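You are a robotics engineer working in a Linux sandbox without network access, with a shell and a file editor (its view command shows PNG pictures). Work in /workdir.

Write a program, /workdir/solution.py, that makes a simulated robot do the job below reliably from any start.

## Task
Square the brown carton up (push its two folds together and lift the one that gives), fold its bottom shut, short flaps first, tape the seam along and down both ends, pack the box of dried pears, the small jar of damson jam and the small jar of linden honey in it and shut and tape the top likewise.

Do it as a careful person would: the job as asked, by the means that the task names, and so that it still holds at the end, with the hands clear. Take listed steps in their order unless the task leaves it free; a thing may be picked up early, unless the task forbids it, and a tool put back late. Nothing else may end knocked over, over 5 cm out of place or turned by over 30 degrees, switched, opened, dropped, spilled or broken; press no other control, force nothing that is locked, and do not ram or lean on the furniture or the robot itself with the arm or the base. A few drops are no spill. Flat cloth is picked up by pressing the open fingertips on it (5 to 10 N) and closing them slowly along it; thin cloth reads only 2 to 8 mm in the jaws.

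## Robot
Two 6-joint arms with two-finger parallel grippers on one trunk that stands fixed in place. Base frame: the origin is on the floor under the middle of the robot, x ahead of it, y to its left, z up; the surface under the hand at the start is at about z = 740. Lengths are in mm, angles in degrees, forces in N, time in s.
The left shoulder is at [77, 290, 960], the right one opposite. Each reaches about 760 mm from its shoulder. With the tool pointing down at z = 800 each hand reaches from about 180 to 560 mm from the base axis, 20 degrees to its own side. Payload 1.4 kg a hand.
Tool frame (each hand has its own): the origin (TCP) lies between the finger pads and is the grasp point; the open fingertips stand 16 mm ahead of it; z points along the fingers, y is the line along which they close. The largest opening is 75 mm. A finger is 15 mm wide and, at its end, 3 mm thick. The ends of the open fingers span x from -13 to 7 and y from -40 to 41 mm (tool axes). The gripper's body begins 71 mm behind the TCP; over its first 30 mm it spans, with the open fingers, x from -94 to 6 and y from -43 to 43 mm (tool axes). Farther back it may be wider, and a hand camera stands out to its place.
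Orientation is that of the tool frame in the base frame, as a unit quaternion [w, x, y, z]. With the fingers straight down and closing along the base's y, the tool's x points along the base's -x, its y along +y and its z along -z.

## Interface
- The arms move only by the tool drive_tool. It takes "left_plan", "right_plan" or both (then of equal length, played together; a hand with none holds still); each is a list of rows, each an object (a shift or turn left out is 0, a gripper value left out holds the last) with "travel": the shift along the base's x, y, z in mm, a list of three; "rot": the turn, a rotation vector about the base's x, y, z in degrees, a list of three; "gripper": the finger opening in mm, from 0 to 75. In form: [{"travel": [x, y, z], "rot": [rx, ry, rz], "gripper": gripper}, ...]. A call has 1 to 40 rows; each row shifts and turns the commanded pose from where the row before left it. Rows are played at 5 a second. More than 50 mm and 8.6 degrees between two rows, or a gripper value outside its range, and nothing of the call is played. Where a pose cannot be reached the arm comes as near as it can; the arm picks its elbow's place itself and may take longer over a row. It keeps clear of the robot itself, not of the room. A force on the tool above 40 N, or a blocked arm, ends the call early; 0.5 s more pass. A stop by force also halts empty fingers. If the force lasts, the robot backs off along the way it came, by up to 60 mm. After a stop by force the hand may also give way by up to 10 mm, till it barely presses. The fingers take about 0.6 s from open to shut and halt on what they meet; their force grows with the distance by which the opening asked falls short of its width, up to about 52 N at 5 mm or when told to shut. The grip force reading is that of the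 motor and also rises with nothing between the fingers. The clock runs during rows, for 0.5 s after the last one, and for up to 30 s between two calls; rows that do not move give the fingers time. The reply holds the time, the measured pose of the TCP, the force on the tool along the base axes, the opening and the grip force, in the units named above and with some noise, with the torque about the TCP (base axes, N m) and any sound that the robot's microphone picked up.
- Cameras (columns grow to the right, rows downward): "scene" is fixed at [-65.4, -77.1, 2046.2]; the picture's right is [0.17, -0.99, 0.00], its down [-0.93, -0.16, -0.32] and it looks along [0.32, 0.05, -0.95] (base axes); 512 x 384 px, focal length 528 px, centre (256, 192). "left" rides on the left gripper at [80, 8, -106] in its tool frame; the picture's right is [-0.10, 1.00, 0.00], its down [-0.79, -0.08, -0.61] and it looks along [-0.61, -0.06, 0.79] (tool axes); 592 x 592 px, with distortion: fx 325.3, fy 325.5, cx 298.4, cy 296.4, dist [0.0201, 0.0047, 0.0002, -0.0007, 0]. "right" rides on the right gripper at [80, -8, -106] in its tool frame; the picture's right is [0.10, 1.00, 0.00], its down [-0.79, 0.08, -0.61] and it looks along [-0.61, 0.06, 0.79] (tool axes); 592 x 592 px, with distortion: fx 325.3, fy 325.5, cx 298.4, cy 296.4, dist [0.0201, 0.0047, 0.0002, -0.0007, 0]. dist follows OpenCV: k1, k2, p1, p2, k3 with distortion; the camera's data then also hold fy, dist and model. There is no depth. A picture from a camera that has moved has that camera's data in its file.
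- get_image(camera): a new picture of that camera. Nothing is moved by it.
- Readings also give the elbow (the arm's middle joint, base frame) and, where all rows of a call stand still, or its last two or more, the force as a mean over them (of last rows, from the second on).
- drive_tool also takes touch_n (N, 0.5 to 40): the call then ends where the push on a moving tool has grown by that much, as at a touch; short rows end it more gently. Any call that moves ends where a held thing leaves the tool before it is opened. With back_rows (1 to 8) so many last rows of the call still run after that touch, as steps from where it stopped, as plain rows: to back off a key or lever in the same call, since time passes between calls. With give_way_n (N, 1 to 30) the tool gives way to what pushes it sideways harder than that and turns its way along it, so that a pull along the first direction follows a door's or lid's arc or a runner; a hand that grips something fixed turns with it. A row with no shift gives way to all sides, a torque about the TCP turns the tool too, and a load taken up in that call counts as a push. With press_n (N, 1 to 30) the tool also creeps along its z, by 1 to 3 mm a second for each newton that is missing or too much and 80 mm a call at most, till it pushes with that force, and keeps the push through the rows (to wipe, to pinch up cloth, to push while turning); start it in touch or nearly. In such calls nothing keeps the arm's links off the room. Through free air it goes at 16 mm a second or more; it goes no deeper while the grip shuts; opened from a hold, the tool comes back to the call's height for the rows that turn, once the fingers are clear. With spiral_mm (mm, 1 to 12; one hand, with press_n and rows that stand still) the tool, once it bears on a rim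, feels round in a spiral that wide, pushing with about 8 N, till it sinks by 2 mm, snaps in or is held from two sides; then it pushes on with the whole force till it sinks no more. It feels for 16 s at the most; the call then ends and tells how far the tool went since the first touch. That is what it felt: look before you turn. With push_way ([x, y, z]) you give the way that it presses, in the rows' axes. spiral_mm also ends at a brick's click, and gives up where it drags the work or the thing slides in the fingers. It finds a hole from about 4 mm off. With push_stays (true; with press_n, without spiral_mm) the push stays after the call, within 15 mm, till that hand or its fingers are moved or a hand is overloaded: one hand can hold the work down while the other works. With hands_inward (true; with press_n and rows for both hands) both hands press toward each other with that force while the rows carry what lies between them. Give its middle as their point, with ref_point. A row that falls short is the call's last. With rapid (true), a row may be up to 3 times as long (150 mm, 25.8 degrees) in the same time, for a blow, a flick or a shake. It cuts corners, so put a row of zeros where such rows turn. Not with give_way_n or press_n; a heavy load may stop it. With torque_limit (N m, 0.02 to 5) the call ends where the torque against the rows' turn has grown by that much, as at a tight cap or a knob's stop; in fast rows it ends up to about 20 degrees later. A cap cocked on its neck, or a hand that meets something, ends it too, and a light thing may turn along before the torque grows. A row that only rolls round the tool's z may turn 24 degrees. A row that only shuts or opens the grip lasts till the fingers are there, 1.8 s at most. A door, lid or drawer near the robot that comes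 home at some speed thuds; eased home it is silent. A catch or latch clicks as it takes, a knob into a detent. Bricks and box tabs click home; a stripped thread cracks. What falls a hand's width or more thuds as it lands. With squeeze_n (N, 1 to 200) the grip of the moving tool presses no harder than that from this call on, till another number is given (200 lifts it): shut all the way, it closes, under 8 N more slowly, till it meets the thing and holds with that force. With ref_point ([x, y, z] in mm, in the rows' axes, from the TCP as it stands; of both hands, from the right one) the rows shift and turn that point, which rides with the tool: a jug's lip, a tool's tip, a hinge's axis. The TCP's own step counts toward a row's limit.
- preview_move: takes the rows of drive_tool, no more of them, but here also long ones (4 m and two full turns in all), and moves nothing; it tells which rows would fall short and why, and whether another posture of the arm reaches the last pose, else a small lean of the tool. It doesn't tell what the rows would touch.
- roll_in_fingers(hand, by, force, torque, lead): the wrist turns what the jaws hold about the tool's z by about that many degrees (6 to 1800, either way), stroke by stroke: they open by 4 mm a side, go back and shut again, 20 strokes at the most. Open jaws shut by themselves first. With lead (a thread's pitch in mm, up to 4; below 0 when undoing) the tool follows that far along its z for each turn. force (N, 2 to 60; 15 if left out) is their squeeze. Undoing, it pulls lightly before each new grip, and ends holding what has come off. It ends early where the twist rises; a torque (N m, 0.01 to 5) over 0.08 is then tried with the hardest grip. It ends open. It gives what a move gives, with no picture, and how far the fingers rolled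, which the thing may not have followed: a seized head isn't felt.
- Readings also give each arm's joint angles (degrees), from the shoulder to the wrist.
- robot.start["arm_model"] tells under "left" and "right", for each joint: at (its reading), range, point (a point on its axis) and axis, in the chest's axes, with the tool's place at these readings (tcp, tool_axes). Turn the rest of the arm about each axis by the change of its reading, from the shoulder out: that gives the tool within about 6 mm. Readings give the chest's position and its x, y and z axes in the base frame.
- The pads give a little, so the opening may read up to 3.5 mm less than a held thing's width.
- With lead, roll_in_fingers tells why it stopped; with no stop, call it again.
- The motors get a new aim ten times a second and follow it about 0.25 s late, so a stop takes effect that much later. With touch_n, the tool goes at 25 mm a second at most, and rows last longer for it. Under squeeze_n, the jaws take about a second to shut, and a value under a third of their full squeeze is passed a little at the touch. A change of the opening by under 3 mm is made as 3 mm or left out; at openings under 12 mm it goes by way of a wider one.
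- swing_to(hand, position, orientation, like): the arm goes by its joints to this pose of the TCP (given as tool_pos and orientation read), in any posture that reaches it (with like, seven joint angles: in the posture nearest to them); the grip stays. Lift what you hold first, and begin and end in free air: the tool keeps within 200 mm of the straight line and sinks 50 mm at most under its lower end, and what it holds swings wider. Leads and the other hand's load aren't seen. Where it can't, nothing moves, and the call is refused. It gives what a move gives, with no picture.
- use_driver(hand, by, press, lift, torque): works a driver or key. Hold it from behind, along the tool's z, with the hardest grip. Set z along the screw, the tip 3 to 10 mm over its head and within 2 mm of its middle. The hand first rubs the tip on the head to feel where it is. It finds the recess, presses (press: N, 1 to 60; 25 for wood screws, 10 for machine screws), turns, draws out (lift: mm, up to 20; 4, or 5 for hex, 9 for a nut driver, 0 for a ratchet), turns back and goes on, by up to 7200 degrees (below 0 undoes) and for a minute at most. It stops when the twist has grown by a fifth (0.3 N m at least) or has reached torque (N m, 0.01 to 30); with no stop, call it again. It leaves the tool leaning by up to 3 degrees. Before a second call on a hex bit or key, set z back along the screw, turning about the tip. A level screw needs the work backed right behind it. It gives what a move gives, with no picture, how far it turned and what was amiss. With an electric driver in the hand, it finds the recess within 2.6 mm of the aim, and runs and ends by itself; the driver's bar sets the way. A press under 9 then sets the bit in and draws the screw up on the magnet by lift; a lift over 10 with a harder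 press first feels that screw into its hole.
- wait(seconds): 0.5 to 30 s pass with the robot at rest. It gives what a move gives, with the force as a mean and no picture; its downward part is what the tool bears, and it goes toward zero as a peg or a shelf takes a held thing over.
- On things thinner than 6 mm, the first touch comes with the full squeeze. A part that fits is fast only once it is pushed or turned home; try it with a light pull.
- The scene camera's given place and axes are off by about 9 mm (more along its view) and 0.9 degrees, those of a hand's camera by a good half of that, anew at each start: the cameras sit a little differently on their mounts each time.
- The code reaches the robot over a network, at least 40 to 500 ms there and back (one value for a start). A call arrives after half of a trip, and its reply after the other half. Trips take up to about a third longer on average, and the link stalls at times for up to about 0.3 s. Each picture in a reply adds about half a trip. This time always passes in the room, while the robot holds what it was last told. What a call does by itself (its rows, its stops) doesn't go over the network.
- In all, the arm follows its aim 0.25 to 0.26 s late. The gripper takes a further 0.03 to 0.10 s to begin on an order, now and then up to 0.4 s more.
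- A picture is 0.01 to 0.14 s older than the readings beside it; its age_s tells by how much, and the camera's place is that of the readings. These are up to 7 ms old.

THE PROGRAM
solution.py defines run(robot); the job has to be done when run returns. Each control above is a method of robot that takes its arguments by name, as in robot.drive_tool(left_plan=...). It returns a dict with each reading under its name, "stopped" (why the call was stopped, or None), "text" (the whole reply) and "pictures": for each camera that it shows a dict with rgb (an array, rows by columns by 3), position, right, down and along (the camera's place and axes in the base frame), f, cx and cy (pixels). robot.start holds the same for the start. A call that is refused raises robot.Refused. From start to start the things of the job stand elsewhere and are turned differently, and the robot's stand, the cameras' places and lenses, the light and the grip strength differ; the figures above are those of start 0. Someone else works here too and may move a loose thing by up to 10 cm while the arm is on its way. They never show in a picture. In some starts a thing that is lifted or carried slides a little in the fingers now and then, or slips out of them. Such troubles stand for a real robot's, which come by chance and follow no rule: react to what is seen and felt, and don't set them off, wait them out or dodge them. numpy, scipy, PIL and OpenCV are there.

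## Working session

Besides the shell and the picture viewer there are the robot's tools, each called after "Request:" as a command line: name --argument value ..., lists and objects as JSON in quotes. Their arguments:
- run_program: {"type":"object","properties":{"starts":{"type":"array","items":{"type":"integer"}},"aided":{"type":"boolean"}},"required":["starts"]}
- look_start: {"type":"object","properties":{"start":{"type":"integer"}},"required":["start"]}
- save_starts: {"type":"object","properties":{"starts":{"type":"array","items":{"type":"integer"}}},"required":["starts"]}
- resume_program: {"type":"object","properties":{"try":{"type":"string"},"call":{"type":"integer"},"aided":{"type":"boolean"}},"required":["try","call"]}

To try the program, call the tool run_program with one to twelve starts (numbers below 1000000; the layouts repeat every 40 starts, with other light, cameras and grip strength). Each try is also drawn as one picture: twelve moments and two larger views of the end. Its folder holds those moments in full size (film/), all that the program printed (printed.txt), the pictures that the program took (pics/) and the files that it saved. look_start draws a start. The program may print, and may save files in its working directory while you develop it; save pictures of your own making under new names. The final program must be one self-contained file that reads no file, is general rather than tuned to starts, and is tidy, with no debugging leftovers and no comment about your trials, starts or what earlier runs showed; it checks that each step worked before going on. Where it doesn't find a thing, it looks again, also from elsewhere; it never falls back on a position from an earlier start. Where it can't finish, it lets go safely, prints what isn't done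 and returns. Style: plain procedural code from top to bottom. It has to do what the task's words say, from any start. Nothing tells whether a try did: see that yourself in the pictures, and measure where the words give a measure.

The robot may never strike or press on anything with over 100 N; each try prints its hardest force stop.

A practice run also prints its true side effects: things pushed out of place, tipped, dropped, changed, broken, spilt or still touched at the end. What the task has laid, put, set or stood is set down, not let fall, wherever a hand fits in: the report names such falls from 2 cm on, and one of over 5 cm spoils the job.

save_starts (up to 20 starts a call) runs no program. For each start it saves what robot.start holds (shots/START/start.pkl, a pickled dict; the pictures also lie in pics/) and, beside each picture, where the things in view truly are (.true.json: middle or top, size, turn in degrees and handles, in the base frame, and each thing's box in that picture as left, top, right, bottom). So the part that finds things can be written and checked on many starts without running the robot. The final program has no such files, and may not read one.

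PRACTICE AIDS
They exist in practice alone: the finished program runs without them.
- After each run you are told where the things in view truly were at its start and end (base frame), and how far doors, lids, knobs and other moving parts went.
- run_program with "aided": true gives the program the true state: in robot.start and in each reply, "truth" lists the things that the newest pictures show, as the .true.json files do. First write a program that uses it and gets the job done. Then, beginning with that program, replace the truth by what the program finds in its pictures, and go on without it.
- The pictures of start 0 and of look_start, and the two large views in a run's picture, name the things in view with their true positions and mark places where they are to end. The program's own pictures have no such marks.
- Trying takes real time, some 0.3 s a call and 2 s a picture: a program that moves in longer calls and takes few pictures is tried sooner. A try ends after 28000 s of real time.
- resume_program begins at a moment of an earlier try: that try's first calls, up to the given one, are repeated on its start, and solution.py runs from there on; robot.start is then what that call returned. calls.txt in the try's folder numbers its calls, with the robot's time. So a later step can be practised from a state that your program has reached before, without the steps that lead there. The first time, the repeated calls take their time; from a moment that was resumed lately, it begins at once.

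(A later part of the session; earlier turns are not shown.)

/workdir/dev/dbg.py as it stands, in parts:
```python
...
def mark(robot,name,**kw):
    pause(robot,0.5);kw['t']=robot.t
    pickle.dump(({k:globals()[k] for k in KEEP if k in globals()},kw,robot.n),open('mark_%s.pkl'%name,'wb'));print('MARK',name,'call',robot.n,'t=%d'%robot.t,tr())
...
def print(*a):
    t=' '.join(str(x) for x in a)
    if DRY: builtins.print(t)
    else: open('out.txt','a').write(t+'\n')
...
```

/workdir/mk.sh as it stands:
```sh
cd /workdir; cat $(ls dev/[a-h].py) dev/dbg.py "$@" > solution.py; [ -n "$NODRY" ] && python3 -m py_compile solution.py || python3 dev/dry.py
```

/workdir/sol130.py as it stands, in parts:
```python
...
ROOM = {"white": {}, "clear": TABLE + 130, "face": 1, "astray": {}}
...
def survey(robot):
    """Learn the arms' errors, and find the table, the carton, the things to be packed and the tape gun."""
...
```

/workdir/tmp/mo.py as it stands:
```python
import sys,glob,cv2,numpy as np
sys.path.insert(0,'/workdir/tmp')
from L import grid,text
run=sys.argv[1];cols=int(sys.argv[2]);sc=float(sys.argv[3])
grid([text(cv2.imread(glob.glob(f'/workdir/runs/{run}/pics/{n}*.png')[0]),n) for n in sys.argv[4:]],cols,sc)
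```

View /workdir/tmp/m.png

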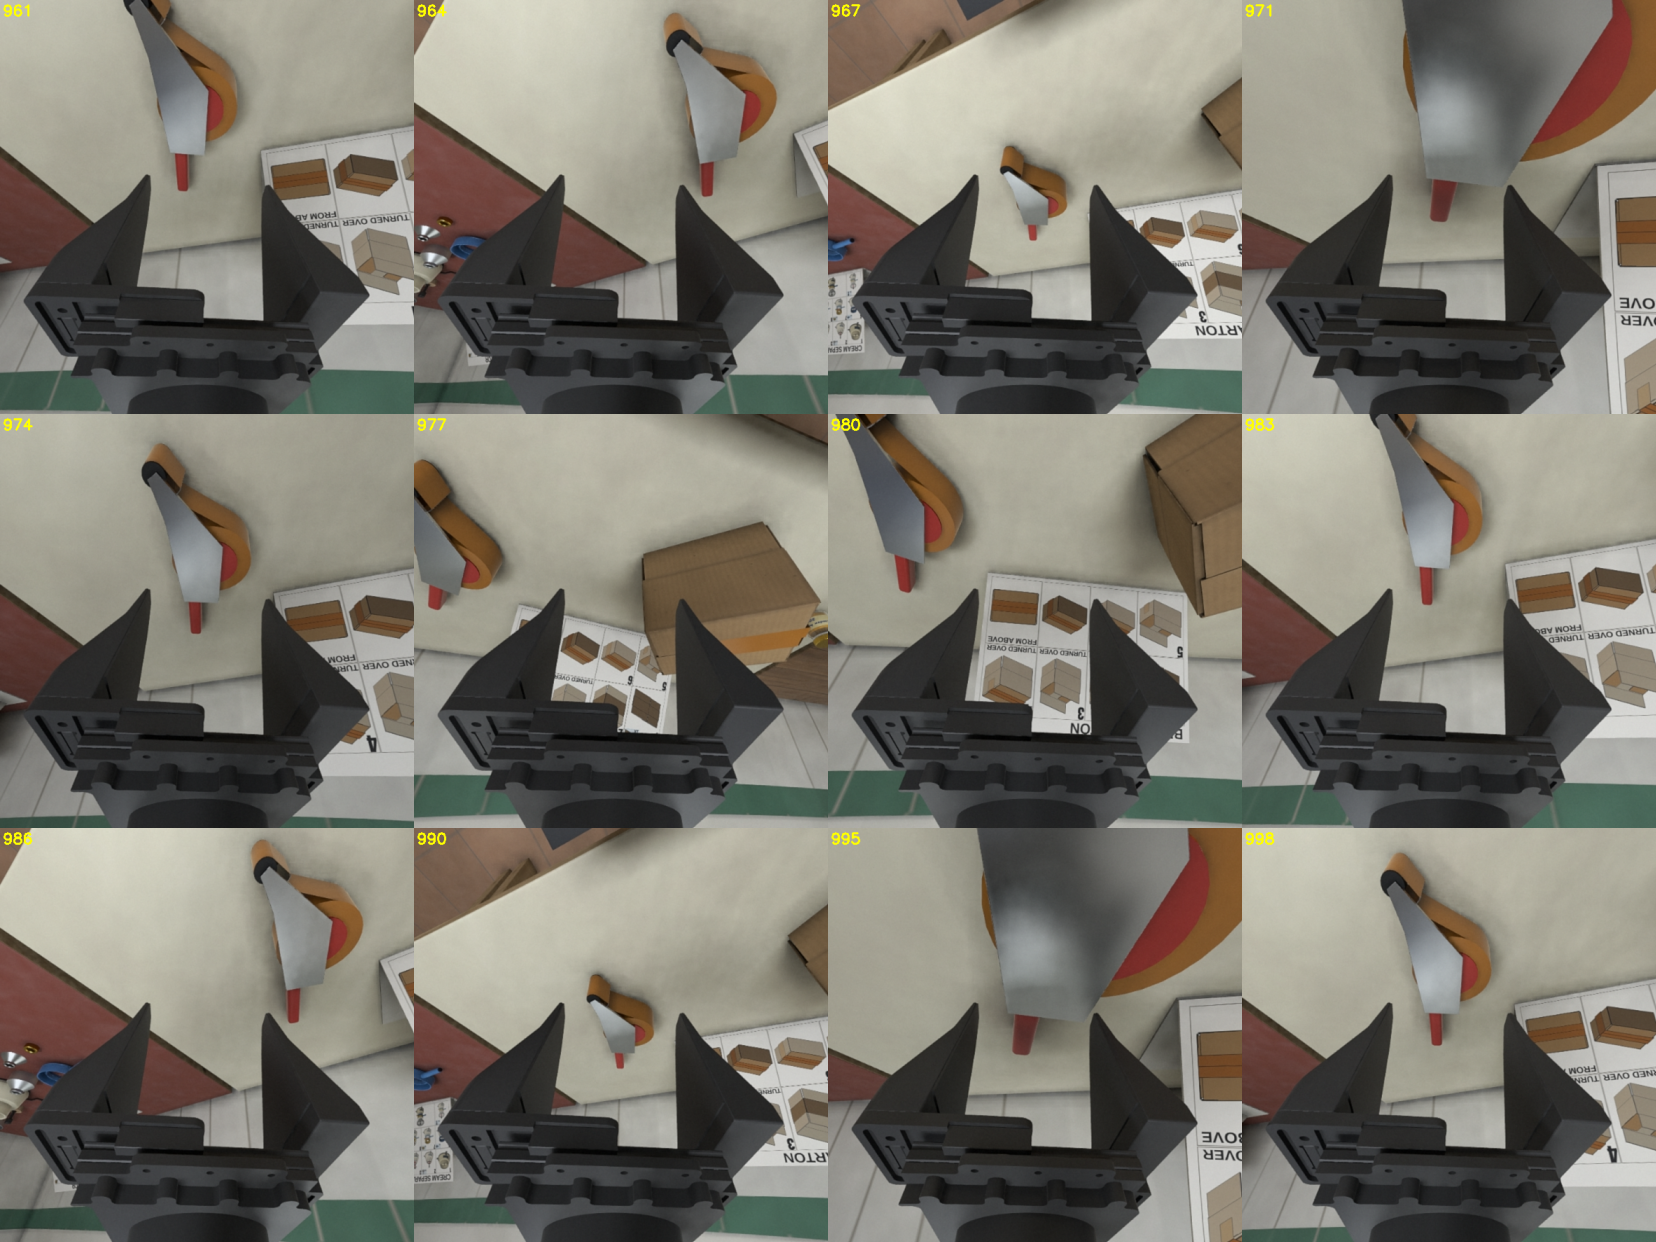

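```bash
cd /workdir; python3 tmp/mo.py 130_start333 4 0.7 474_l 478_l 490_l 495_l 519_l 522_l 528_l 531_l 534_l 545_l 549_l 586_l; tail -110 runs/130_start333/calls.txt | awk '{printf "%s:%s:%s ", $1,$2,substr($4,1,5)}'; cat dev/a.py
```

```text
432:981.1:drive 433:983.2:drive 434:984.5:drive 435:987.5:drive 436:988.9:wait 437:989.1:get_i 438:989.4:get_i 439:992.8:drive 440:999.1:drive 441:999.3:get_i 442:1001.1:drive 443:1002.8:drive 444:1004.1:drive 445:1007.0:drive 446:1008.7:drive 447:1015.2:drive 448:1017.9:drive 449:1019.2:drive 450:1020.5:drive 451:1021.8:drive 452:1023.9:drive 453:1025.2:drive 454:1026.9:drive 455:1028.2:drive 456:1029.7:drive 457:1031.0:drive 458:1032.5:drive 459:1033.4:drive 460:1035.1:drive 461:1036.6:drive 462:1038.5:drive 463:1042.8:drive 464:1044.2:wait 465:1044.4:get_i 466:1048.8:drive 467:1050.2:wait 468:1050.4:get_i 469:1050.7:get_i 470:1054.2:drive 471:1058.5:drive 472:1059.8:drive 473:1060.0:get_i 474:1062.8:drive 475:1064.2:wait 476:1064.4:get_i 477:1066.8:drive 478:1068.2:wait 479:1068.4:get_i 480:1069.7:wait 481:1070.6:swing 482:1072.5:drive 483:1073.7:wait 484:1074.6:swing 485:1076.1:drive 486:1078.4:drive 487:1079.9:drive 488:1083.2:drive 489:1084.6:wait 490:1084.8:get_i 491:1085.1:get_i 492:1089.9:drive 493:1091.2:wait 494:1091.4:get_i 495:1094.5:drive 496:1095.7:wait 497:1096.6:swing 498:1098.1:drive 499:1099.6:drive 500:1102.7:drive 501:1103.9:wait 502:1104.8:swing 503:1106.3:drive 504:1108.6:drive 505:1110.1:drive 506:1113.4:drive 507:1114.8:wait 508:1115.0:get_i 509:1115.3:get_i 510:1120.1:drive 511:1121.5:wait 512:1121.7:get_i 513:1124.8:drive 514:1126.0:wait 515:1126.9:swing 516:1128.4:drive 517:1129.9:drive 518:1133.0:drive 519:1134.2:wait 520:1135.1:swing 521:1136.6:drive 522:1138.9:drive 523:1140.4:drive 524:1143.7:drive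 525:1145.1:wait 526:1145.3:get_i 527:1145.6:get_i 528:1150.4:drive 529:1151.8:wait 530:1152.0:get_i 531:1155.0:drive 532:1156.2:wait 533:1157.1:swing 534:1158.6:drive 535:1160.1:drive 536:1163.2:drive 537:1164.4:wait 538:1165.3:swing 539:1166.8:drive 540:1169.1:drive 541:1170.7:drive """Square up a flat carton, shut and tape its bottom, pack three things in it, shut and tape its top."""
import itertools
import re

import cv2
import numpy as np
from scipy.optimize import least_squares, minimize
from scipy.spatial.distance import cdist
from scipy.spatial.transform import Rotation

X, Y, UP = np.eye(3)
TABLE = 740.0
SIDE = {"left": 1.0, "right": -1.0}
TIP = 16 * UP                                        # the fingertips, in tool axes
JOINT_LOW = np.array([-148.0, -88, 33, -88, 2, -118])
JOINT_HIGH = np.array([173.0, 118, 175, 88, 178, 118])
LAG = np.array([0.36, 0.5, 0.5, 0.87, 0.82, 0.78])   # degrees by which friction holds an unloaded motor back
PLAY = np.array([0.19, 0.03, 0, 0.03, 0.1, 0.09])    # degrees by which a joint trails its motor
SOFT = np.array([0.72, 0.72, 0.72, 5.7, 5.7, 5.7])   # degrees that a motor gives for each N m
SAG = np.array([0.05, 0.05, 0.05, 0.38, 0.54, 0.3])  # degrees that a joint bends behind its motor for each N m
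ARM = {hand: {"zero": np.zeros(6), "shift": np.zeros(3), "mount": np.zeros(6), "bias": np.zeros(6),
              "way": np.zeros(6), "load": (0, np.zeros(3)), "adrift": False} for hand in SIDE}


class Trouble(Exception):
    """A step did not work."""


# ---------------------------------------------------------------- geometry

def vec(*values):
    return np.array(values, float)


def length(v):
    return float(np.linalg.norm(v))


def unit(v):
    return np.asarray(v, float) / length(v)


def wrap(angle, period=360):
    return (angle + period / 2) % period - period / 2


def bearing(v):
    return float(np.degrees(np.arctan2(v[1], v[0])))


def twist(degrees):
    """The rotation matrix of a rotation vector."""
    return cv2.Rodrigues(np.radians(degrees))[0]


def turn(axis, degrees):
    return twist(unit(axis) * degrees)


def turn_between(start, end):
    return Rotation.from_matrix(end @ start.T).as_rotvec(degrees=True)


def tool(heading, dip, roll=0):
    """Tool axes whose fingers point along a heading and dip below the level; without roll the camera is below."""
    return turn(UP, heading) @ turn(Y, dip) @ turn(X, roll) @ turn(Y, 90)


def frame(z, x):
    """Tool axes with z as given and x as near as possible to the given x."""
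    z = unit(z)
    x = unit(x - z * (x @ z))
    return np.column_stack([x, np.cross(z, x), z])


def block(xs, ys, zs):
    return np.array(list(itertools.product(xs, ys, zs)), float)


def drum(radius, low, high):
    return np.array([(radius * np.cos(a), radius * np.sin(a), z) for a in np.arange(20) * np.pi / 10 for z in (low, high)])


# ---------------------------------------------------------------- the arms

FINGER = [np.vstack([block((-7, 7), (0, 3), (16,)), block((-55, 7), (0, 16), (-35,))]),
          np.vstack([block((-55, 7), (0, 16), (-35,)), block((-95, 7), (0, 30), (-60, -50))])]
BODY = block((-94, 6), (-43, 43), (-85, -60))
MOTOR = drum(34, -200, -85) - 44 * X
WRIST = drum(27, 45, 82)                             # the motor that stands out along the fifth joint's axis
BOOM = np.vstack([block((0,), (-10, 10), (-130, -115)), block((70, 100), (-22, 22), (-127, -97))])


def placed(solids, p, R):
    return [solid @ R.T + p for solid in solids]


def gripper_solids(opening):
    return [(part + opening / 2 * Y) * vec(1, side, 1) for part in FINGER for side in (1, -1)] + [BODY]


HAND = np.unique(np.vstack([(solid[:, None] + solid).reshape(-1, 3) / 2 for solid in gripper_solids(50) + [BOOM]] + [MOTOR]), axis=0)


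def joints_for(hand, p, R):
    """Joint angles for a tool pose; the elbow's falls below its range where the pose is too far."""
    s = SIDE[hand]
    w = p - R @ vec(44, 0, 166.25) - vec(60, 300 * s, 960)
    local = turn(UP, -bearing(w)) @ R
    yaw = np.degrees(np.arcsin(np.clip(local[1, 2], -1, 1)))
    pitch = np.arctan2(-local[2, 2], local[0, 2])
    r = np.hypot(w[0], w[1]) - 20 - 74 * np.cos(pitch)
    h = w[2] + 74 * np.sin(pitch)
    d = np.hypot(r, h)
    elbow = np.arccos(np.clip((d * d - 264 ** 2 - 252.24 ** 2) / (2 * 264 * 252.24), -1, 1))
    q2 = 90 - np.degrees(np.arctan2(h, r) + np.arctan2(252.24 * np.sin(elbow), 264 + 252.24 * np.cos(elbow)))
    q3 = np.degrees(elbow) + 13.76
    y = turn(UP, -yaw) @ turn(Y, -np.degrees(pitch)) @ local[:, 1]
    return vec(-s * bearing(w), q2, q3 - max(0.0, d - 516.24), np.degrees(pitch) - q2 - q3 + 90, 90 + s * yaw,
               -s * bearing(y[1:]))


def links(hand, q):
    """At these joint angles: a point on each joint's axis and the TCP, the joints' axes, the tool's axes."""
    s = SIDE[hand]
    base = turn(UP, -s * q[0])
    upper = base @ turn(Y, q[1])
    fore = upper @ turn(Y, q[2] - 90)
    wrist = fore @ turn(Y, q[3])
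    R = wrist @ tool(s * (q[4] - 90), 0, -s * q[5])
    points = np.cumsum([vec(60, 300 * s, 960), 20 * base @ X, 264 * upper @ UP, fore @ vec(245, 0, 60), 74 * wrist @ X,
                        60 * R @ UP, R @ vec(44, 0, 106.25)], axis=0)
    return points, np.array([-s * UP, base @ Y, base @ Y, base @ Y, s * wrist @ UP, -s * R @ UP]), R


def pose_for(hand, q):
    points, _, R = links(hand, q)
    return points[-1], R


def give(hand, q, w=None):
    """Under weight, load and push: how far each joint lies off its motor, each motor off its command, and its lag."""
    points, axes, R = links(hand, q)
    weight, middle = ARM[hand]["load"]

    def torque(point, force):
        return np.cross(axes, point - points[:6]) @ force / 1000

    own = sum(torque((points[i] + points[i + 1]) / 2, -n * UP) * (np.arange(6) <= i)
              for i, n in enumerate((0, 13, 9, 6, 4, 5)))
    outer = torque(points[-1] + R @ middle, -weight * UP)
    if w:
        outer = outer + torque(points[-1] + R @ w["spot"], -w["push"])
    slack = vec(0, 0.29, 0, 0, 0, 0) * np.tanh(own + outer)
    return ARM[hand]["zero"] + SAG * (own + outer) + slack, SOFT * outer + 0.03 * own, LAG + 0.09 * np.abs(own + outer)


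def true_pose(hand, q):
    p, R = pose_for(hand, q)
    return p + ARM[hand]["shift"], R


def joints(hand, w):
    return joints_for(hand, w["p"] - ARM[hand]["shift"], w["R"])


def margin(hand, *waypoints):
    """How many degrees the joints stay within their ranges; 2 mm between hand and trunk count as a degree."""
    q = np.array([joints(hand, w) for w in waypoints]) - ARM[hand]["zero"]
    x, y, z = np.vstack([HAND @ w["R"].T + w["p"] for w in waypoints]).T
    chest = np.hypot((x - 155).clip(0), (np.abs(z - 867) - 28).clip(0)).min() - 14
    shoulder = np.sqrt((x - 60) ** 2 + (np.abs(y) - 300) ** 2 + (z - 990).clip(0) ** 2).min() - 70
    return min((q - JOINT_LOW).min(), (JOINT_HIGH - q).min(), chest / 2, shoulder / 2)


def note(reply):
    """Take in the readings of a reply."""
    for hand, arm in ARM.items():
        read = Rotation.from_quat(np.roll(reply[hand + "_orientation"], -1)).as_matrix()
        arm["read"] = (vec(*reply[hand + "_tool_pos"]), read)
        arm["motors"] = np.delete(vec(*reply[hand + "_joint angles"]), 2)
        arm["q"] = arm["motors"] + give(hand, arm["motors"], arm.get("goal"))[0] - PLAY * arm["way"]
        arm["p"], arm["R"] = true_pose(hand, arm["q"])
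        arm["gap"] = reply[hand + "_opening"]
        arm["force"] = vec(*reply[hand + "_wrist_force"])


def where(hand, spot=TIP):
    return ARM[hand]["p"] + ARM[hand]["R"] @ spot


def anchor(robot, hand):
    """Make the pose from which the robot counts its rows the one that is reckoned with here; a stop leaves it unknown."""
    arm = ARM[hand]
    try:
        reply = robot.swing_to(hand=hand, position=arm["aim"][0].tolist(), like=np.insert(arm["motors"], 2, 0).tolist(),
                               orientation=np.roll(Rotation.from_matrix(arm["aim"][1]).as_quat(), 1).tolist())
        note(reply)
        arm["adrift"] = bool(reply["stopped"])
    except robot.Refused:
        arm["adrift"] = True


def off_goal(hand):
    """How far the hand's working point is from where it was last sent."""
    goal = ARM[hand]["goal"]
    return where(hand, goal["spot"]) - goal["p"] - goal["R"] @ goal["spot"]


def start_afresh(robot, hand):
    """Go on from where the hand is, without any push."""
    arm = ARM[hand]
    arm.update(aim=arm["read"], goal=at(where(hand), arm["R"]), way=np.zeros(6))
    anchor(robot, hand)


def at(point, R, grip=None, push=(0, 0, 0), spot=TIP):
    """A waypoint: the tool's point `spot` is at `point` and exerts the force `push`."""
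    spot = np.asarray(spot, float)
    return {"p": point - R @ spot, "R": R, "grip": grip, "push": np.asarray(push, float), "spot": spot}


def moved(w, shift=(0, 0, 0), grip=None, push=(0, 0, 0)):
    return dict(w, p=w["p"] + shift, grip=grip, push=np.asarray(push, float))


def between(a, b, t):
    spot = b["spot"]
    return at((1 - t) * (a["p"] + a["R"] @ spot) + t * (b["p"] + b["R"] @ spot),
              twist(t * turn_between(a["R"], b["R"])) @ a["R"], b["grip"], (1 - t) * a["push"] + t * b["push"], spot)


def swing(hand, w, start=None):
    """Waypoints that lead to w with all joints turning evenly."""
    a, b = joints(hand, start or ARM[hand]["goal"]), joints(hand, w)
    n = int(np.abs(b - a).max() / 15) + 1
    return [at(*true_pose(hand, a + (b - a) * i / n), w["grip"], spot=(0, 0, 0)) for i in range(1, n)] + [w]


def play(robot, aims):
    """Drive through the commands (place, axes, opening) of one or both hands; gives the replies' text."""
    done, count, text = 0, len(next(iter(aims.values()))), ""
    while done < count:
        plans, sources = {hand: [] for hand in aims}, []
        while done < count:
            shifts = {hand: aims[hand][done][0] - ARM[hand]["aim"][0] for hand in aims}
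            turns = {hand: turn_between(ARM[hand]["aim"][1], aims[hand][done][1]) for hand in aims}
            n = 1 + int(max(max(length(shifts[hand]) / 49, length(turns[hand]) / 8.5) for hand in aims))
            if len(sources) + n > 40:
                break
            for hand in aims:
                p, R, opening = aims[hand][done]
                row = {"travel": (shifts[hand] / n).tolist(), "rot": (turns[hand] / n).tolist()}
                plans[hand] += [row if opening is None else dict(row, gripper=float(opening))] * n
                ARM[hand]["aim"] = (p, R)
            sources += [done] * n
            done += 1
        reply = robot.drive_tool(**{hand + "_plan": rows for hand, rows in plans.items()})
        note(reply)
        text += reply["text"]
        stop = reply["stopped"] or "".join(line for line in reply["text"].splitlines() if "out of reach" in line)
        if stop:
            let_go = re.search(r"row (\d+).*left the tool", stop)
            nearly = "meet" not in stop and re.search(r"row (\d+): .*short by \d\.\d mm and \d\.\d deg", stop)
            for hand in ARM:
                ARM[hand]["adrift"] = True
            for hand in aims:
                start_afresh(robot, hand)
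            if let_go:
                pause(robot, 1.5)
            if not (let_go or nearly) or any(ARM[hand]["load"][0] and ARM[hand]["gap"] < 12 for hand in aims):
                raise Trouble("a move was stopped (%s)" % stop)
            done = sources[min(int((let_go or nearly).group(1)), len(sources)) - 1] + bool(nearly)
    return text


def command(hand, q, w, way):
    """The pose to ask for so that the soft joints, turning this way, come to q."""
    bend, yielding, lag = give(hand, q, w)
    led = q - bend - yielding + (lag + PLAY) * way + ARM[hand]["bias"]
    return pose_for(hand, np.clip(led, JOINT_LOW + vec(1, 1, -12, 1, 1, 1), JOINT_HIGH - 1)) + (w["grip"],)


def rows_for(a, b, speed, spin):
    """How many rows a step takes; one that ends in a first touch is slow."""
    if b["push"].any() and not a["push"].any():
        speed = min(speed, 28)
    seconds = max(length(b["p"] - a["p"]) / speed, length(turn_between(a["R"], b["R"])) / spin)
    return int(5 * seconds + length(b["push"] - a["push"]) / 2.5 + 0.999) or 1


def go(robot, left=None, right=None, speed=150, spin=35, exact=False):
    """Play the waypoints of one or both hands. With `exact`, in free air, take out the error at the end."""
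    paths = {hand: [w] if isinstance(w, dict) else list(w) for hand, w in (("left", left), ("right", right)) if w}
    count = max(len(path) for path in paths.values()) + (2 if exact else 0)
    paths = {hand: [ARM[hand]["goal"]] + path + path[-1:] * (count - len(path)) for hand, path in paths.items()}
    aims, ways = {hand: [] for hand in paths}, {hand: ARM[hand]["way"] for hand in paths}
    last = {hand: joints(hand, path[0]) for hand, path in paths.items()}
    for k in range(count):
        n = max(rows_for(*path[k:k + 2], speed, spin) for path in paths.values())
        for (hand, path), i in itertools.product(paths.items(), range(n)):
            w = between(path[k], path[k + 1], (i + 1) / n)
            q = joints(hand, w)
            if margin(hand, w) < -5:
                raise Trouble("the %s hand cannot reach %s" % (hand, w["p"].round()))
            ways[hand] = np.clip(ways[hand] + (q - last[hand]) / 0.15, -1, 1)
            aims[hand].append(command(hand, q, w, ways[hand]))
            last[hand] = q
    state = {hand: {"goal": dict(path[-1], grip=None), "way": ways[hand]} for hand, path in paths.items()}
    for hand in paths:
        ARM[hand].update(state[hand])
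    text = play(robot, aims)
    for hand in paths:
        ARM[hand].update(state[hand])
    if exact:
        settle(robot, last)
    return text


def settle(robot, goals):
    """Lead on the joints that stopped short of their goals, and lead back those that ran past them."""
    for _ in range(3):
        aims = {}
        for hand, q in goals.items():
            arm = ARM[hand]
            goal, short = arm["goal"], np.clip(q - arm["q"], -1.5, 1.5)
            if length(off_goal(hand)) > 2.5:
                back = (short * arm["way"] <= 0) & (np.abs(short) > 0.2)
                arm["way"] = np.where(back, 0.5 * np.sign(short), arm["way"])
                arm["bias"] = np.clip(arm["bias"] + np.where(back, 0.4, 0.7) * short, -1.5, 1.5)
                aims[hand] = [command(hand, q, goal, arm["way"])] * 3
        if aims:
            play(robot, aims)


def grip(robot, hand, opening, squeeze=200):
    """Move the fingers alone; gives the opening that they come to."""
    note(robot.drive_tool(**{hand + "_plan": [{"gripper": float(opening)}] * 4}, squeeze_n=squeeze))
    return ARM[hand]["gap"]


def pause(robot, seconds):
    note(robot.wait(seconds=seconds))
```

View /workdir/tmp/m.png

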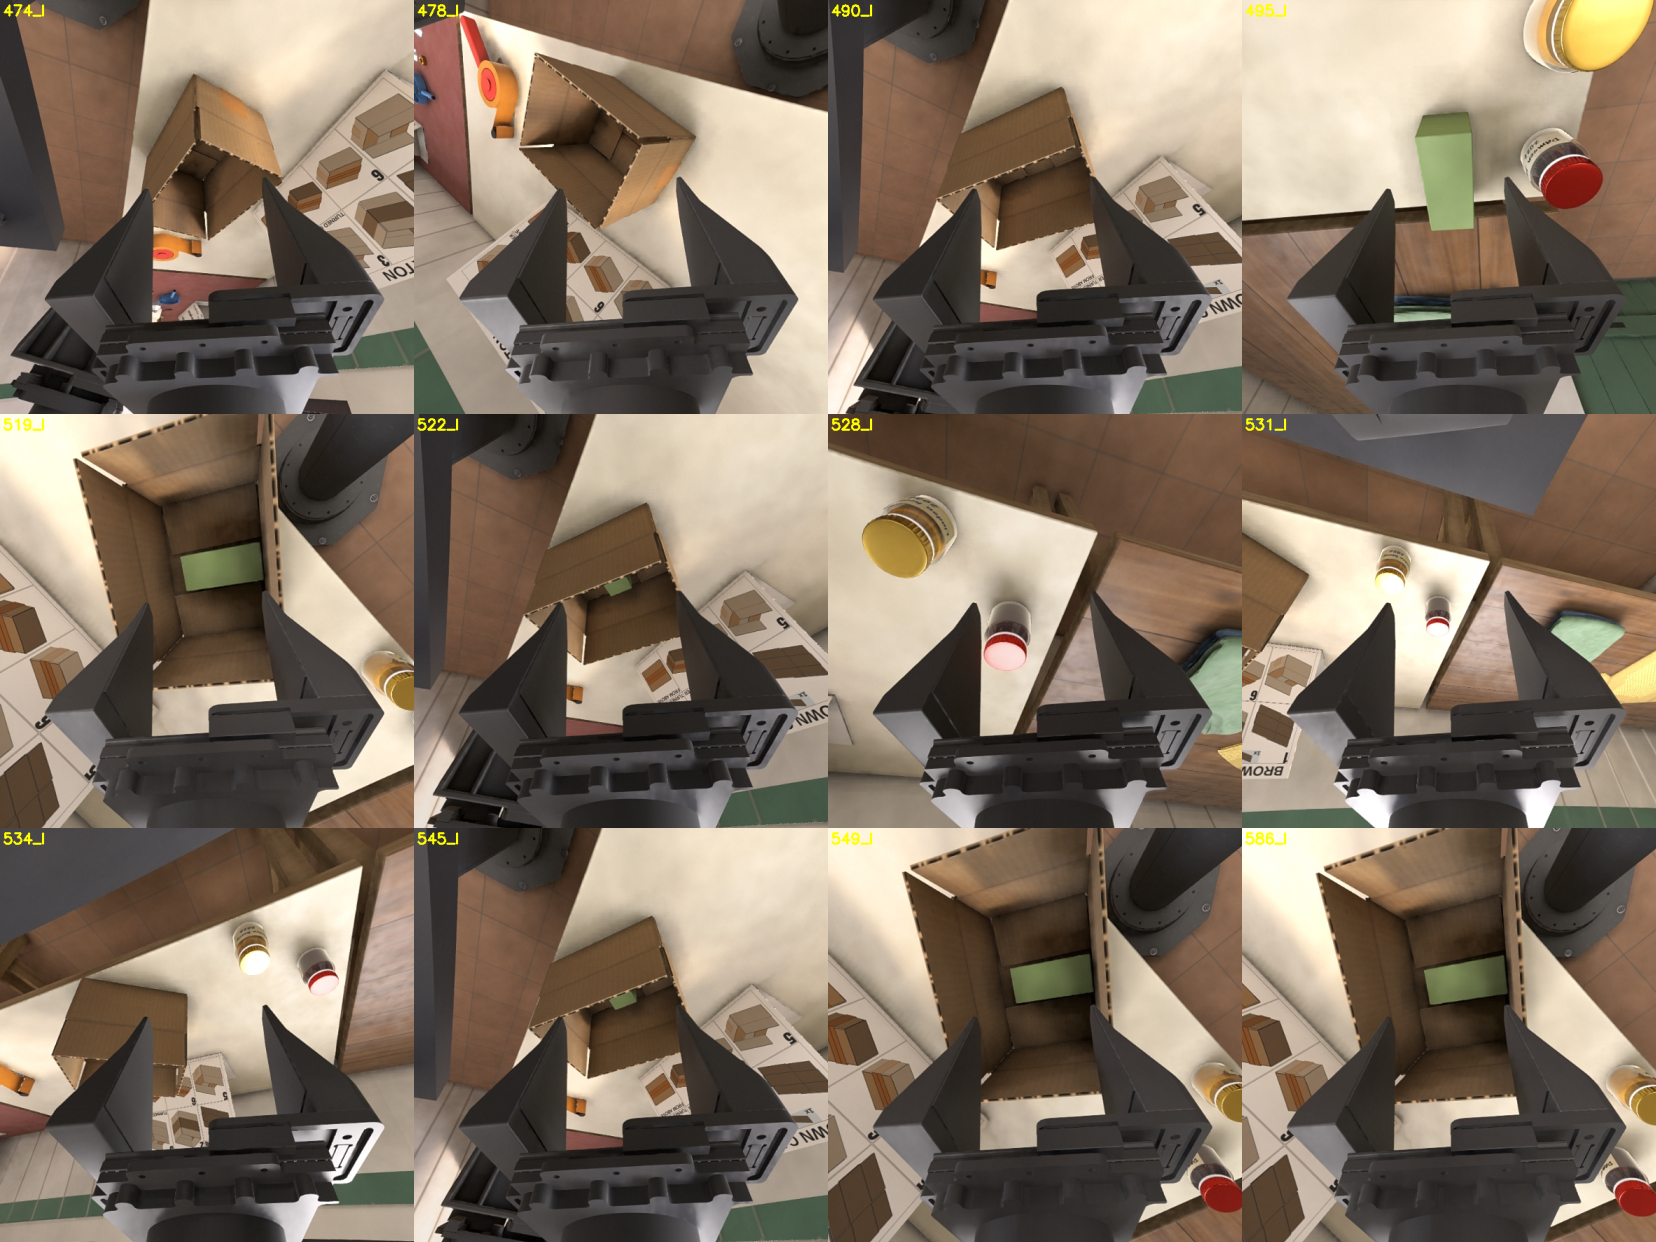

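```bash
cd /workdir; sed -n 1,60p dev/b.py; cat runs/130_start333/pics/528_left.json; ls tmp/*.py | tr '\n' ' '
```

```text
# ---------------------------------------------------------------- cameras

def arm_solids(hand, own):
    """The arm's parts as convex solids; to its own camera, only those ahead of it."""
    arm = ARM[hand]
    solids = placed(gripper_solids(arm["gap"]) + ([] if own else [MOTOR, BOOM]), arm["p"], arm["R"])
    if not own:
        points, cube = links(hand, arm["q"])[0] + arm["shift"], block((-40, 40), (-40, 40), (-40, 40))
        solids += [np.vstack([points[i] + cube, points[i + 1] + cube]) for i in (1, 2, 3)]
    return solids


def pixels(view, points):
    """Columns, rows and depths of points in a view."""
    local = (points - view["place"]) @ view["axes"]
    depth = local[..., 2]
    return view["centre"] + view["f"] * local[..., :2] / np.maximum(depth, 10)[..., None], depth


def outline(view, solids, corner=(0, 0), size=None):
    """The pixels that convex solids cover in a view, or in a part of it."""
    mask = np.zeros(size or view["rgb"].shape[:2], np.uint8)
    for solid in solids:
        spots, depth = pixels(view, solid)
        if depth.max() > 10:
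            cv2.fillConvexPoly(mask, cv2.convexHull(np.int32((spots - corner) * 16)), 1, shift=4)
    return mask


def camera_pose(shot):
    """Where a hand's camera truly was, given its place by the readings and the arm's state then."""
    hand, motors = shot["camera"], shot["motors"]
    p0, R0 = pose_for(hand, motors)
    p, R = true_pose(hand, motors + shot["bend"] + ARM[hand]["zero"])
    mount = ARM[hand]["mount"]
    return p + R @ (R0.T @ (shot["told"][0] - p0) + mount[:3]), R @ twist(mount[3:]) @ R0.T @ shot["told"][1]


def take(robot, camera):
    """A hand's picture, freed of distortion, with its camera's data and the pixels that the arms do not hide."""
    picture, arm = robot.get_image(camera=camera)["pictures"][camera], ARM[camera]
    f, centre = picture["f"], vec(picture["cx"], picture["cy"])
    lens, plain = (vec((f, 0, centre[0]), (0, fy, centre[1]), (0, 0, 1)) for fy in (picture.get("fy", f), f))
    rgb = cv2.undistort(np.ascontiguousarray(picture["rgb"]), lens, vec(*picture.get("dist", np.zeros(5))), None, plain)
    axes = Rotation.from_matrix(np.column_stack([picture[k] for k in ("right", "down", "along")])).as_matrix()
    view = {"camera": camera, "rgb": rgb, "f": f, "centre": centre, "told": (vec(*picture["position"]), axes),
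            "motors": arm["motors"], "bend": arm["q"] - arm["motors"] - arm["zero"]}
    view["place"], view["axes"] = camera_pose(view)
    hands = [camera] if arm["load"][0] else ARM
    hidden = outline(view, [solid for hand in hands for solid in arm_solids(hand, hand == camera)])
    view["open"] = (cv2.dilate(hidden, np.ones((13, 13), np.uint8)) == 0) & rgb.any(axis=2)
    return view


def matches(views):
    """Pairs of sight lines, in their cameras' axes, that show the same detail in two views."""
    sift, found, pairs = cv2.SIFT_create(1500, contrastThreshold=0.02), [], []
    for view in views:
{"position": [244.2, 380.9, 974.7], "right": [-0.2463, 0.9689, 0.0233], "down": [0.7583, 0.1776, 0.6273], "along": [0.6037, 0.1721, -0.7784], "f": 325.3, "cx": 298.4, "cy": 296.4, "fy": 325.5, "dist": [0.0201, 0.0047, 0.0002, -0.0007, 0], "model": "radial", "age_s": 0.045}tmp/L.py tmp/R.py tmp/W.py tmp/ba1.py tmp/ba2.py tmp/ba3.py tmp/ba4.py tmp/ba5.py tmp/ba6.py tmp/ba7.py tmp/ba8.py tmp/cache.py tmp/e.py tmp/e1.py tmp/ed.py tmp/final.py tmp/fr.py tmp/kin0.py tmp/lag.py tmp/mkmark.py tmp/mo.py tmp/mont.py tmp/t.py tmp/t1.py tmp/t2.py tmp/t20.py tmp/t21.py tmp/t22.py tmp/t23.py tmp/t24.py tmp/t25.py tmp/t26.py tmp/t27.py tmp/t28.py tmp/t29.py tmp/t3.py tmp/t30.py tmp/t31.py tmp/t32.py tmp/t33.py tmp/t34.py tmp/t35.py tmp/t36.py tmp/t37.py tmp/t38.py tmp/t39.py tmp/t4.py tmp/t40.py tmp/t41.py tmp/t42.py tmp/t43.py tmp/t44.py tmp/t45.py tmp/t46.py tmp/t47.py tmp/t48.py tmp/t49.py tmp/t5.py tmp/t50.py tmp/t51.py tmp/t52.py tmp/t53.py tmp/t54.py tmp/t55.py tmp/t56.py tmp/t57.py tmp/t58.py tmp/t59.py tmp/t6.py tmp/t60.py tmp/t61.py tmp/t62.py tmp/t63.py tmp/t64.py tmp/t65.py tmp/t66.py tmp/t67.py tmp/t68.py tmp/t69.py tmp/t70.py tmp/t71.py tmp/t72.py tmp/t73.py tmp/t74.py tmp/t75.py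 tmp/t76.py tmp/t77.py tmp/t78.py tmp/t79.py tmp/t80.py tmp/t81.py tmp/t82.py tmp/t83.py tmp/t84.py tmp/t85.py tmp/t86.py tmp/t87.py tmp/t88.py tmp/t89.py tmp/t90.py tmp/t91.py tmp/t92.py tmp/t93.py tmp/t94.py tmp/t95.py tmp/t96.py tmp/t97.py tmp/t98.py tmp/top.py tmp/util.py 
```

```bash
cd /workdir; cat > dev/x4.py <<'E'
def main(robot):
    if robot.start['time_s']==0: survey(robot);mark(robot,'c0');print(ROOM);return
E
NODRY=1 ./mk.sh dev/x.py dev/x4.py; cat dev/x.py | head -30
```

```text
LAST=99
def dbg_fit(kind,x,share):
    if DRY: return
    t=''
    if TR and kind=='standing':
        p,c,f,up=true_standing(TR);e=x[:3]-p;e[2]=wrap(e[2],180);t='err %s'%e
    print(ROBOT[0].n,kind,x[:4].round().astype(int),'%.2f'%share,t,tr() if kind=='lying' or share<0.9 else '')
def truth_of(name): return next((t for n,t in TR.items() if n.endswith(name)),None)
def dbg_pick(name):
    t=truth_of(name)
    if t: print(ROBOT[0].n,'pick',name[-5:],ROOM[name].round(),'err',ROOM[name][:2]-t['centre'][:2])
def dbg_inside(name,seen):
    t=truth_of(name)
    if t: p=true_standing(TR)[0];print(ROBOT[0].n,'inside',name[-5:],seen,turn(UP,-p[2])@(t['centre']-spot_of(p)),t.get('tilt'))
def dbg_trouble():
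    dbg(' '.join('%s line %d'%(f.name,f.lineno) for f in traceback.extract_tb(sys.exc_info()[2])[1:5]))
def main(robot):
    k=resumed(robot);first=int(k['name'][1:])+1 if k and k['name'][0]=='m' else 0
    if k and not first: ROOM['carton']=k['pose'];first={'q':2,'u4':3,'w':4,'y':5}[k['name']]
    if DRY: FP=[vec(412,-105,-90),vec(420,-120,-128),vec(535,-315,-128)];globals().update(find_flat=lambda v:FP.pop() if FP[1:] else FP[0],find_standing=lambda v,g,f,u:g,find_lying=lambda v,g,c:(g,88),lies_inside=lambda r,p,n:look(r,spot_of(p,60*UP),340,82,("left",)),find_tumbled=lambda v,g,T=[0,1,2]:(g,T.pop()),tape_seen=lambda v,p,h,a:np.full(8,abs(p[2]+60)<15),flap_angles=lambda *a:(52,52))
    for i in range(first,min(LAST+1,len(STEPS))):
        if not carry_out(robot,*STEPS[i]): print('FAILED',STEPS[i][0]);return
        if i==0: print({k:round(ROOM[k]) for k in('near','left','right','back','work')},ROOM['gun'])
        mark(robot,'m%d'%i)
    print('ALL DONE')
def dbg_gun(o): print(ROBOT[0].n,'fallen',[int(max(x[0] for x in o[i:i+3])) for i in range(0,15,3)],[('%.2f'%(b[1]/(b[2]+1)),int(b[2]),b[3],b[4][0]) for b in[max(o,key=lambda x:x[0])]][0],[TR.get('red tape gun',{}).get(k) for k in('centre','yaw','tilt')])
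def dbg_toppled(name,pose,share,a,b,c,d):
    t=truth_of(name) or {};print(ROBOT[0].n,'toppled?',name[-5:],pose,'%.2f %.3f %.3f %d/%d'%(share,a,b,c,d),t.get('centre'),t.get('tilt'))
```

Request:
run_program --starts '[326,329,333]' --aided true

```text
start 326: the program ran to its end; ended at 67 s after 45 calls; force stops 0; side effects: none; picture: runs/131_start326/film.png
truly, at the start (base frame, mm): box of dried pears middle [335.0, -14.0, 770.0], turned -51.0 degrees; brown carton inside top [504.0, -82.0, 813.0], turned -107.0 degrees; small jar of damson jam middle [499.0, 252.0, 776.0], turned 87.0 degrees; small jar of linden honey middle [302.0, 138.0, 776.0], turned 73.0 degrees; brown carton back bottom flap middle [423.0, -204.0, 751.0], turned to 0.0 degrees (shut 90.0, open 0.0); brown carton front bottom flap middle [464.0, -70.0, 742.0], turned to 0.0 degrees (shut 90.0, open 0.0); brown carton right bottom flap middle [418.0, -234.0, 744.0], turned to -0.0 degrees (shut 90.0, open 0.0); brown carton left bottom flap middle [477.0, -43.0, 748.0], turned to 0.0 degrees (shut 90.0, open 0.0); brown carton back wall middle [506.0, -229.0, 751.0], turned to 178.0 degrees (shut 90.0, open 0.0); brown carton left wall middle [556.0, -67.0, 748.0], turned to 2.0 degrees (shut 90.0, open 0.0); brown carton back top flap middle [588.0, -254.0, 751.0], turned to 0.0 degrees (shut 90.0, open 0.0); brown carton front top flap middle [629.0, -121.0, 742.0], turned to 0.0 degrees (shut 90.0, open 0.0); brown carton left top flap middle [634.0, -91.0, 748.0], turned to 0.0 degrees (shut 90.0, open 0.0)
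truly, at the end (base frame, mm): brown carton middle [547.0, -95.0, 742.0], turned -107.0 degrees; box of dried pears middle [335.0, -14.0, 770.0], turned -51.0 degrees; brown carton inside top [504.0, -82.0, 813.0], turned -107.0 degrees; small jar of damson jam middle [499.0, 252.0, 776.0], turned 87.0 degrees; small jar of linden honey middle [302.0, 138.0, 776.0], turned 73.0 degrees; brown carton right bottom flap middle [418.0, -234.0, 744.0], turned to -0.0 degrees (shut 90.0, open 0.0); brown carton back bottom flap middle [423.0, -204.0, 751.0], turned to 0.0 degrees (shut 90.0, open 0.0); brown carton right wall middle [497.0, -258.0, 744.0], turned to 2.0 degrees (shut 90.0, open 0.0); brown carton back wall middle [506.0, -229.0, 751.0], turned to 178.0 degrees (shut 90.0, open 0.0); brown carton right top flap middle [576.0, -282.0, 744.0], turned to -0.0 degrees (shut 90.0, open 0.0); brown carton back top flap middle [588.0, -254.0, 751.0], turned to 0.0 degrees (shut 90.0, open 0.0); brown carton front bottom flap middle [464.0, -70.0, 742.0], turned to 0.0 degrees (shut 90.0, open 0.0); red tape gun middle [555.0, -531.0, 769.0], turned 5.0 degrees; brown carton left bottom flap middle [477.0, -43.0, 748.0], turned to 0.0 degrees (shut 90.0, open 0.0); folded green t-shirt middle [427.0, 690.0, 771.0], turned -89.0 degrees
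truly, parts that move: brown carton back bottom flap turns from 90 (shut) to 0 (open) degrees: 0 at the start, 0 to 0 on the way, 0 at the end; brown carton front bottom flap turns from 90 (shut) to 0 (open) degrees: 0 at the start, 0 to 0 on the way, 0 at the end; brown carton right bottom flap turns from 90 (shut) to 0 (open) degrees: -0 at the start, -0 to -0 on the way, -0 at the end; brown carton left bottom flap turns from 90 (shut) to 0 (open) degrees: 0 at the start, 0 to 0 on the way, 0 at the end; brown carton back wall turns from 90 (shut) to 0 (open) degrees: 178 at the start, 178 to 178 on the way, 178 at the end; brown carton left wall turns from 90 (shut) to 0 (open) degrees: 2 at the start, 2 to 2 on the way, 2 at the end; brown carton back top flap turns from 90 (shut) to 0 (open) degrees: 0 at the start, 0 to 0 on the way, 0 at the end; brown carton front top flap turns from 90 (shut) to 0 (open) degrees: 0 at the start, 0 to 0 on the way, 0 at the end

start 329: the program ran to its end; ended at 71 s after 44 calls; force stops 0; side effects: none; picture: runs/131_start329/film.png
truly, at the start (base frame, mm): brown carton middle [428.0, -276.0, 742.0], turned -106.0 degrees; box of dried pears middle [387.0, 136.0, 770.0], turned -24.0 degrees; brown carton inside top [386.0, -264.0, 813.0], turned -106.0 degrees; small jar of damson jam middle [369.0, 47.0, 776.0], turned -90.0 degrees; small jar of linden honey middle [519.0, -48.0, 776.0], turned -52.0 degrees; brown carton left bottom flap middle [357.0, -225.0, 748.0], turned to 0.0 degrees (shut 90.0, open 0.0); brown carton front bottom flap middle [345.0, -253.0, 742.0], turned to 0.0 degrees (shut 90.0, open 0.0); brown carton left wall middle [437.0, -248.0, 748.0], turned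 to 2.0 degrees (shut 90.0, open 0.0); brown carton back bottom flap middle [307.0, -387.0, 751.0], turned to 0.0 degrees (shut 90.0, open 0.0); brown carton back wall middle [390.0, -411.0, 751.0], turned to 178.0 degrees (shut 90.0, open 0.0); brown carton left top flap middle [516.0, -270.0, 748.0], turned to 0.0 degrees (shut 90.0, open 0.0); brown carton front top flap middle [511.0, -300.0, 742.0], turned to 0.0 degrees (shut 90.0, open 0.0); brown carton back top flap middle [473.0, -435.0, 751.0], turned to 0.0 degrees (shut 90.0, open 0.0); red tape gun middle [395.0, -625.0, 769.0], turned 2.0 degrees; carton leaflet middle [732.0, -215.0, 873.0], turned -95.0 degrees
truly, at the end (base frame, mm): brown carton middle [428.0, -276.0, 742.0], turned -106.0 degrees; box of dried pears middle [387.0, 136.0, 770.0], turned -24.0 degrees; brown carton inside top [386.0, -264.0, 813.0], turned -106.0 degrees; small jar of damson jam middle [369.0, 47.0, 776.0], turned -90.0 degrees; small jar of linden honey middle [519.0, -48.0, 776.0], turned -52.0 degrees; brown carton back bottom flap middle [307.0, -387.0, 751.0], turned to 0.0 degrees (shut 90.0, open 0.0); brown carton back wall middle [390.0, -411.0, 751.0], turned to 178.0 degrees (shut 90.0, open 0.0); brown carton front bottom flap middle [345.0, -253.0, 742.0], turned to 0.0 degrees (shut 90.0, open 0.0); brown carton left bottom flap middle [357.0, -225.0, 748.0], turned to 0.0 degrees (shut 90.0, open 0.0); brown carton left wall middle [437.0, -248.0, 748.0], turned to 2.0 degrees (shut 90.0, open 0.0); brown carton back top flap middle [473.0, -435.0, 751.0], turned to 0.0 degrees (shut 90.0, open 0.0); brown carton front top flap middle [511.0, -300.0, 742.0], turned to 0.0 degrees (shut 90.0, open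 0.0); brown carton left top flap middle [516.0, -270.0, 748.0], turned to 0.0 degrees (shut 90.0, open 0.0); red tape gun middle [395.0, -625.0, 769.0], turned 2.0 degrees; folded green t-shirt middle [377.0, 640.0, 771.0], turned -89.0 degrees; folded blue t-shirt middle [380.0, 645.0, 750.0], turned -91.0 degrees
truly, parts that move: brown carton left bottom flap turns from 90 (shut) to 0 (open) degrees: 0 at the start, 0 to 0 on the way, 0 at the end; brown carton front bottom flap turns from 90 (shut) to 0 (open) degrees: 0 at the start, 0 to 0 on the way, 0 at the end; brown carton left wall turns from 90 (shut) to 0 (open) degrees: 2 at the start, 2 to 2 on the way, 2 at the end; brown carton back bottom flap turns from 90 (shut) to 0 (open) degrees: 0 at the start, 0 to 0 on the way, 0 at the end; brown carton back wall turns from 90 (shut) to 0 (open) degrees: 178 at the start, 178 to 178 on the way, 178 at the end; brown carton left top flap turns from 90 (shut) to 0 (open) degrees: 0 at the start, 0 to 0 on the way, 0 at the end; brown carton front top flap turns from 90 (shut) to 0 (open) degrees: 0 at the start, 0 to 0 on the way, 0 at the end; brown carton back top flap turns from 90 (shut) to 0 (open) degrees: 0 at the start, 0 to 0 on the way, 0 at the end

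start 333: the program ran to its end; ended at 75 s after 45 calls; force stops 0; side effects: none; picture: runs/131_start333/film.png
truly, at the start (base frame, mm): brown carton middle [415.0, -145.0, 742.0], turned -4.0 degrees; box of dried pears middle [614.0, 228.0, 770.0], turned 126.0 degrees; brown carton inside top [412.0, -189.0, 813.0], turned -4.0 degrees; small jar of damson jam middle [387.0, 84.0, 776.0], turned 5.0 degrees; small jar of linden honey middle [531.0, 111.0, 776.0], turned -128.0 degrees; brown carton left wall middle [385.0, -143.0, 748.0], turned to 2.0 degrees (shut 90.0, open 0.0); brown carton left bottom flap middle [380.0, -225.0, 748.0], turned to 0.0 degrees (shut 90.0, open 0.0); brown carton left top flap middle [390.0, -60.0, 748.0], turned to 0.0 degrees (shut 90.0, open 0.0); brown carton front bottom flap middle [409.0, -231.0, 742.0], turned to 0.0 degrees (shut 90.0, open 0.0); brown carton front top flap middle [420.0, -58.0, 742.0], turned to 0.0 degrees (shut 90.0, open 0.0); brown carton back wall middle [554.0, -153.0, 751.0], turned to 178.0 degrees (shut 90.0, open 0.0); brown carton back bottom flap middle [549.0, -239.0, 751.0], turned to 0.0 degrees (shut 90.0, open 0.0); brown carton back top flap middle [560.0, -67.0, 751.0], turned to 0.0 degrees (shut 90.0, open 0.0); folded green t-shirt middle [477.0, 740.0, 771.0], turned -89.0 degrees; brown carton right top flap middle [589.0, -73.0, 744.0], turned to -0.0 degrees (shut 90.0, open 0.0); folded blue t-shirt middle [480.0, 744.0, 750.0], turned -91.0 degrees
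truly, at the end (base frame, mm): brown carton middle [415.0, -145.0, 742.0], turned -4.0 degrees; box of dried pears middle [614.0, 228.0, 770.0], turned 126.0 degrees; brown carton inside top [412.0, -189.0, 813.0], turned -4.0 degrees; small jar of damson jam middle [387.0, 84.0, 776.0], turned 5.0 degrees; small jar of linden honey middle [531.0, 111.0, 776.0], turned -128.0 degrees; brown carton left bottom flap middle [380.0, -225.0, 748.0], turned to 0.0 degrees (shut 90.0, open 0.0); brown carton front bottom flap middle [409.0, -231.0, 742.0], turned to 0.0 degrees (shut 90.0, open 0.0); brown carton left wall middle [385.0, -143.0, 748.0], turned to 2.0 degrees (shut 90.0, open 0.0); brown carton back bottom flap middle [549.0, -239.0, 751.0], turned to 0.0 degrees (shut 90.0, open 0.0); brown carton left top flap middle [390.0, -60.0, 748.0], turned to 0.0 degrees (shut 90.0, open 0.0); brown carton front top flap middle [420.0, -58.0, 742.0], turned to 0.0 degrees (shut 90.0, open 0.0); brown carton back wall middle [554.0, -153.0, 751.0], turned to 178.0 degrees (shut 90.0, open 0.0); red tape gun middle [577.0, -496.0, 769.0], turned 5.0 degrees
truly, parts that move: brown carton left wall turns from 90 (shut) to 0 (open) degrees: 2 at the start, 2 to 2 on the way, 2 at the end; brown carton left bottom flap turns from 90 (shut) to 0 (open) degrees: 0 at the start, 0 to 0 on the way, 0 at the end; brown carton left top flap turns from 90 (shut) to 0 (open) degrees: 0 at the start, 0 to 0 on the way, 0 at the end; brown carton front bottom flap turns from 90 (shut) to 0 (open) degrees: 0 at the start, 0 to 0 on the way, 0 at the end; brown carton front top flap turns from 90 (shut) to 0 (open) degrees: 0 at the start, 0 to 0 on the way, 0 at the end; brown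 carton back wall turns from 90 (shut) to 0 (open) degrees: 178 at the start, 178 to 178 on the way, 178 at the end; brown carton back bottom flap turns from 90 (shut) to 0 (open) degrees: 0 at the start, 0 to 0 on the way, 0 at the end; brown carton back top flap turns from 90 (shut) to 0 (open) degrees: 0 at the start, 0 to 0 on the way, 0 at the end
```

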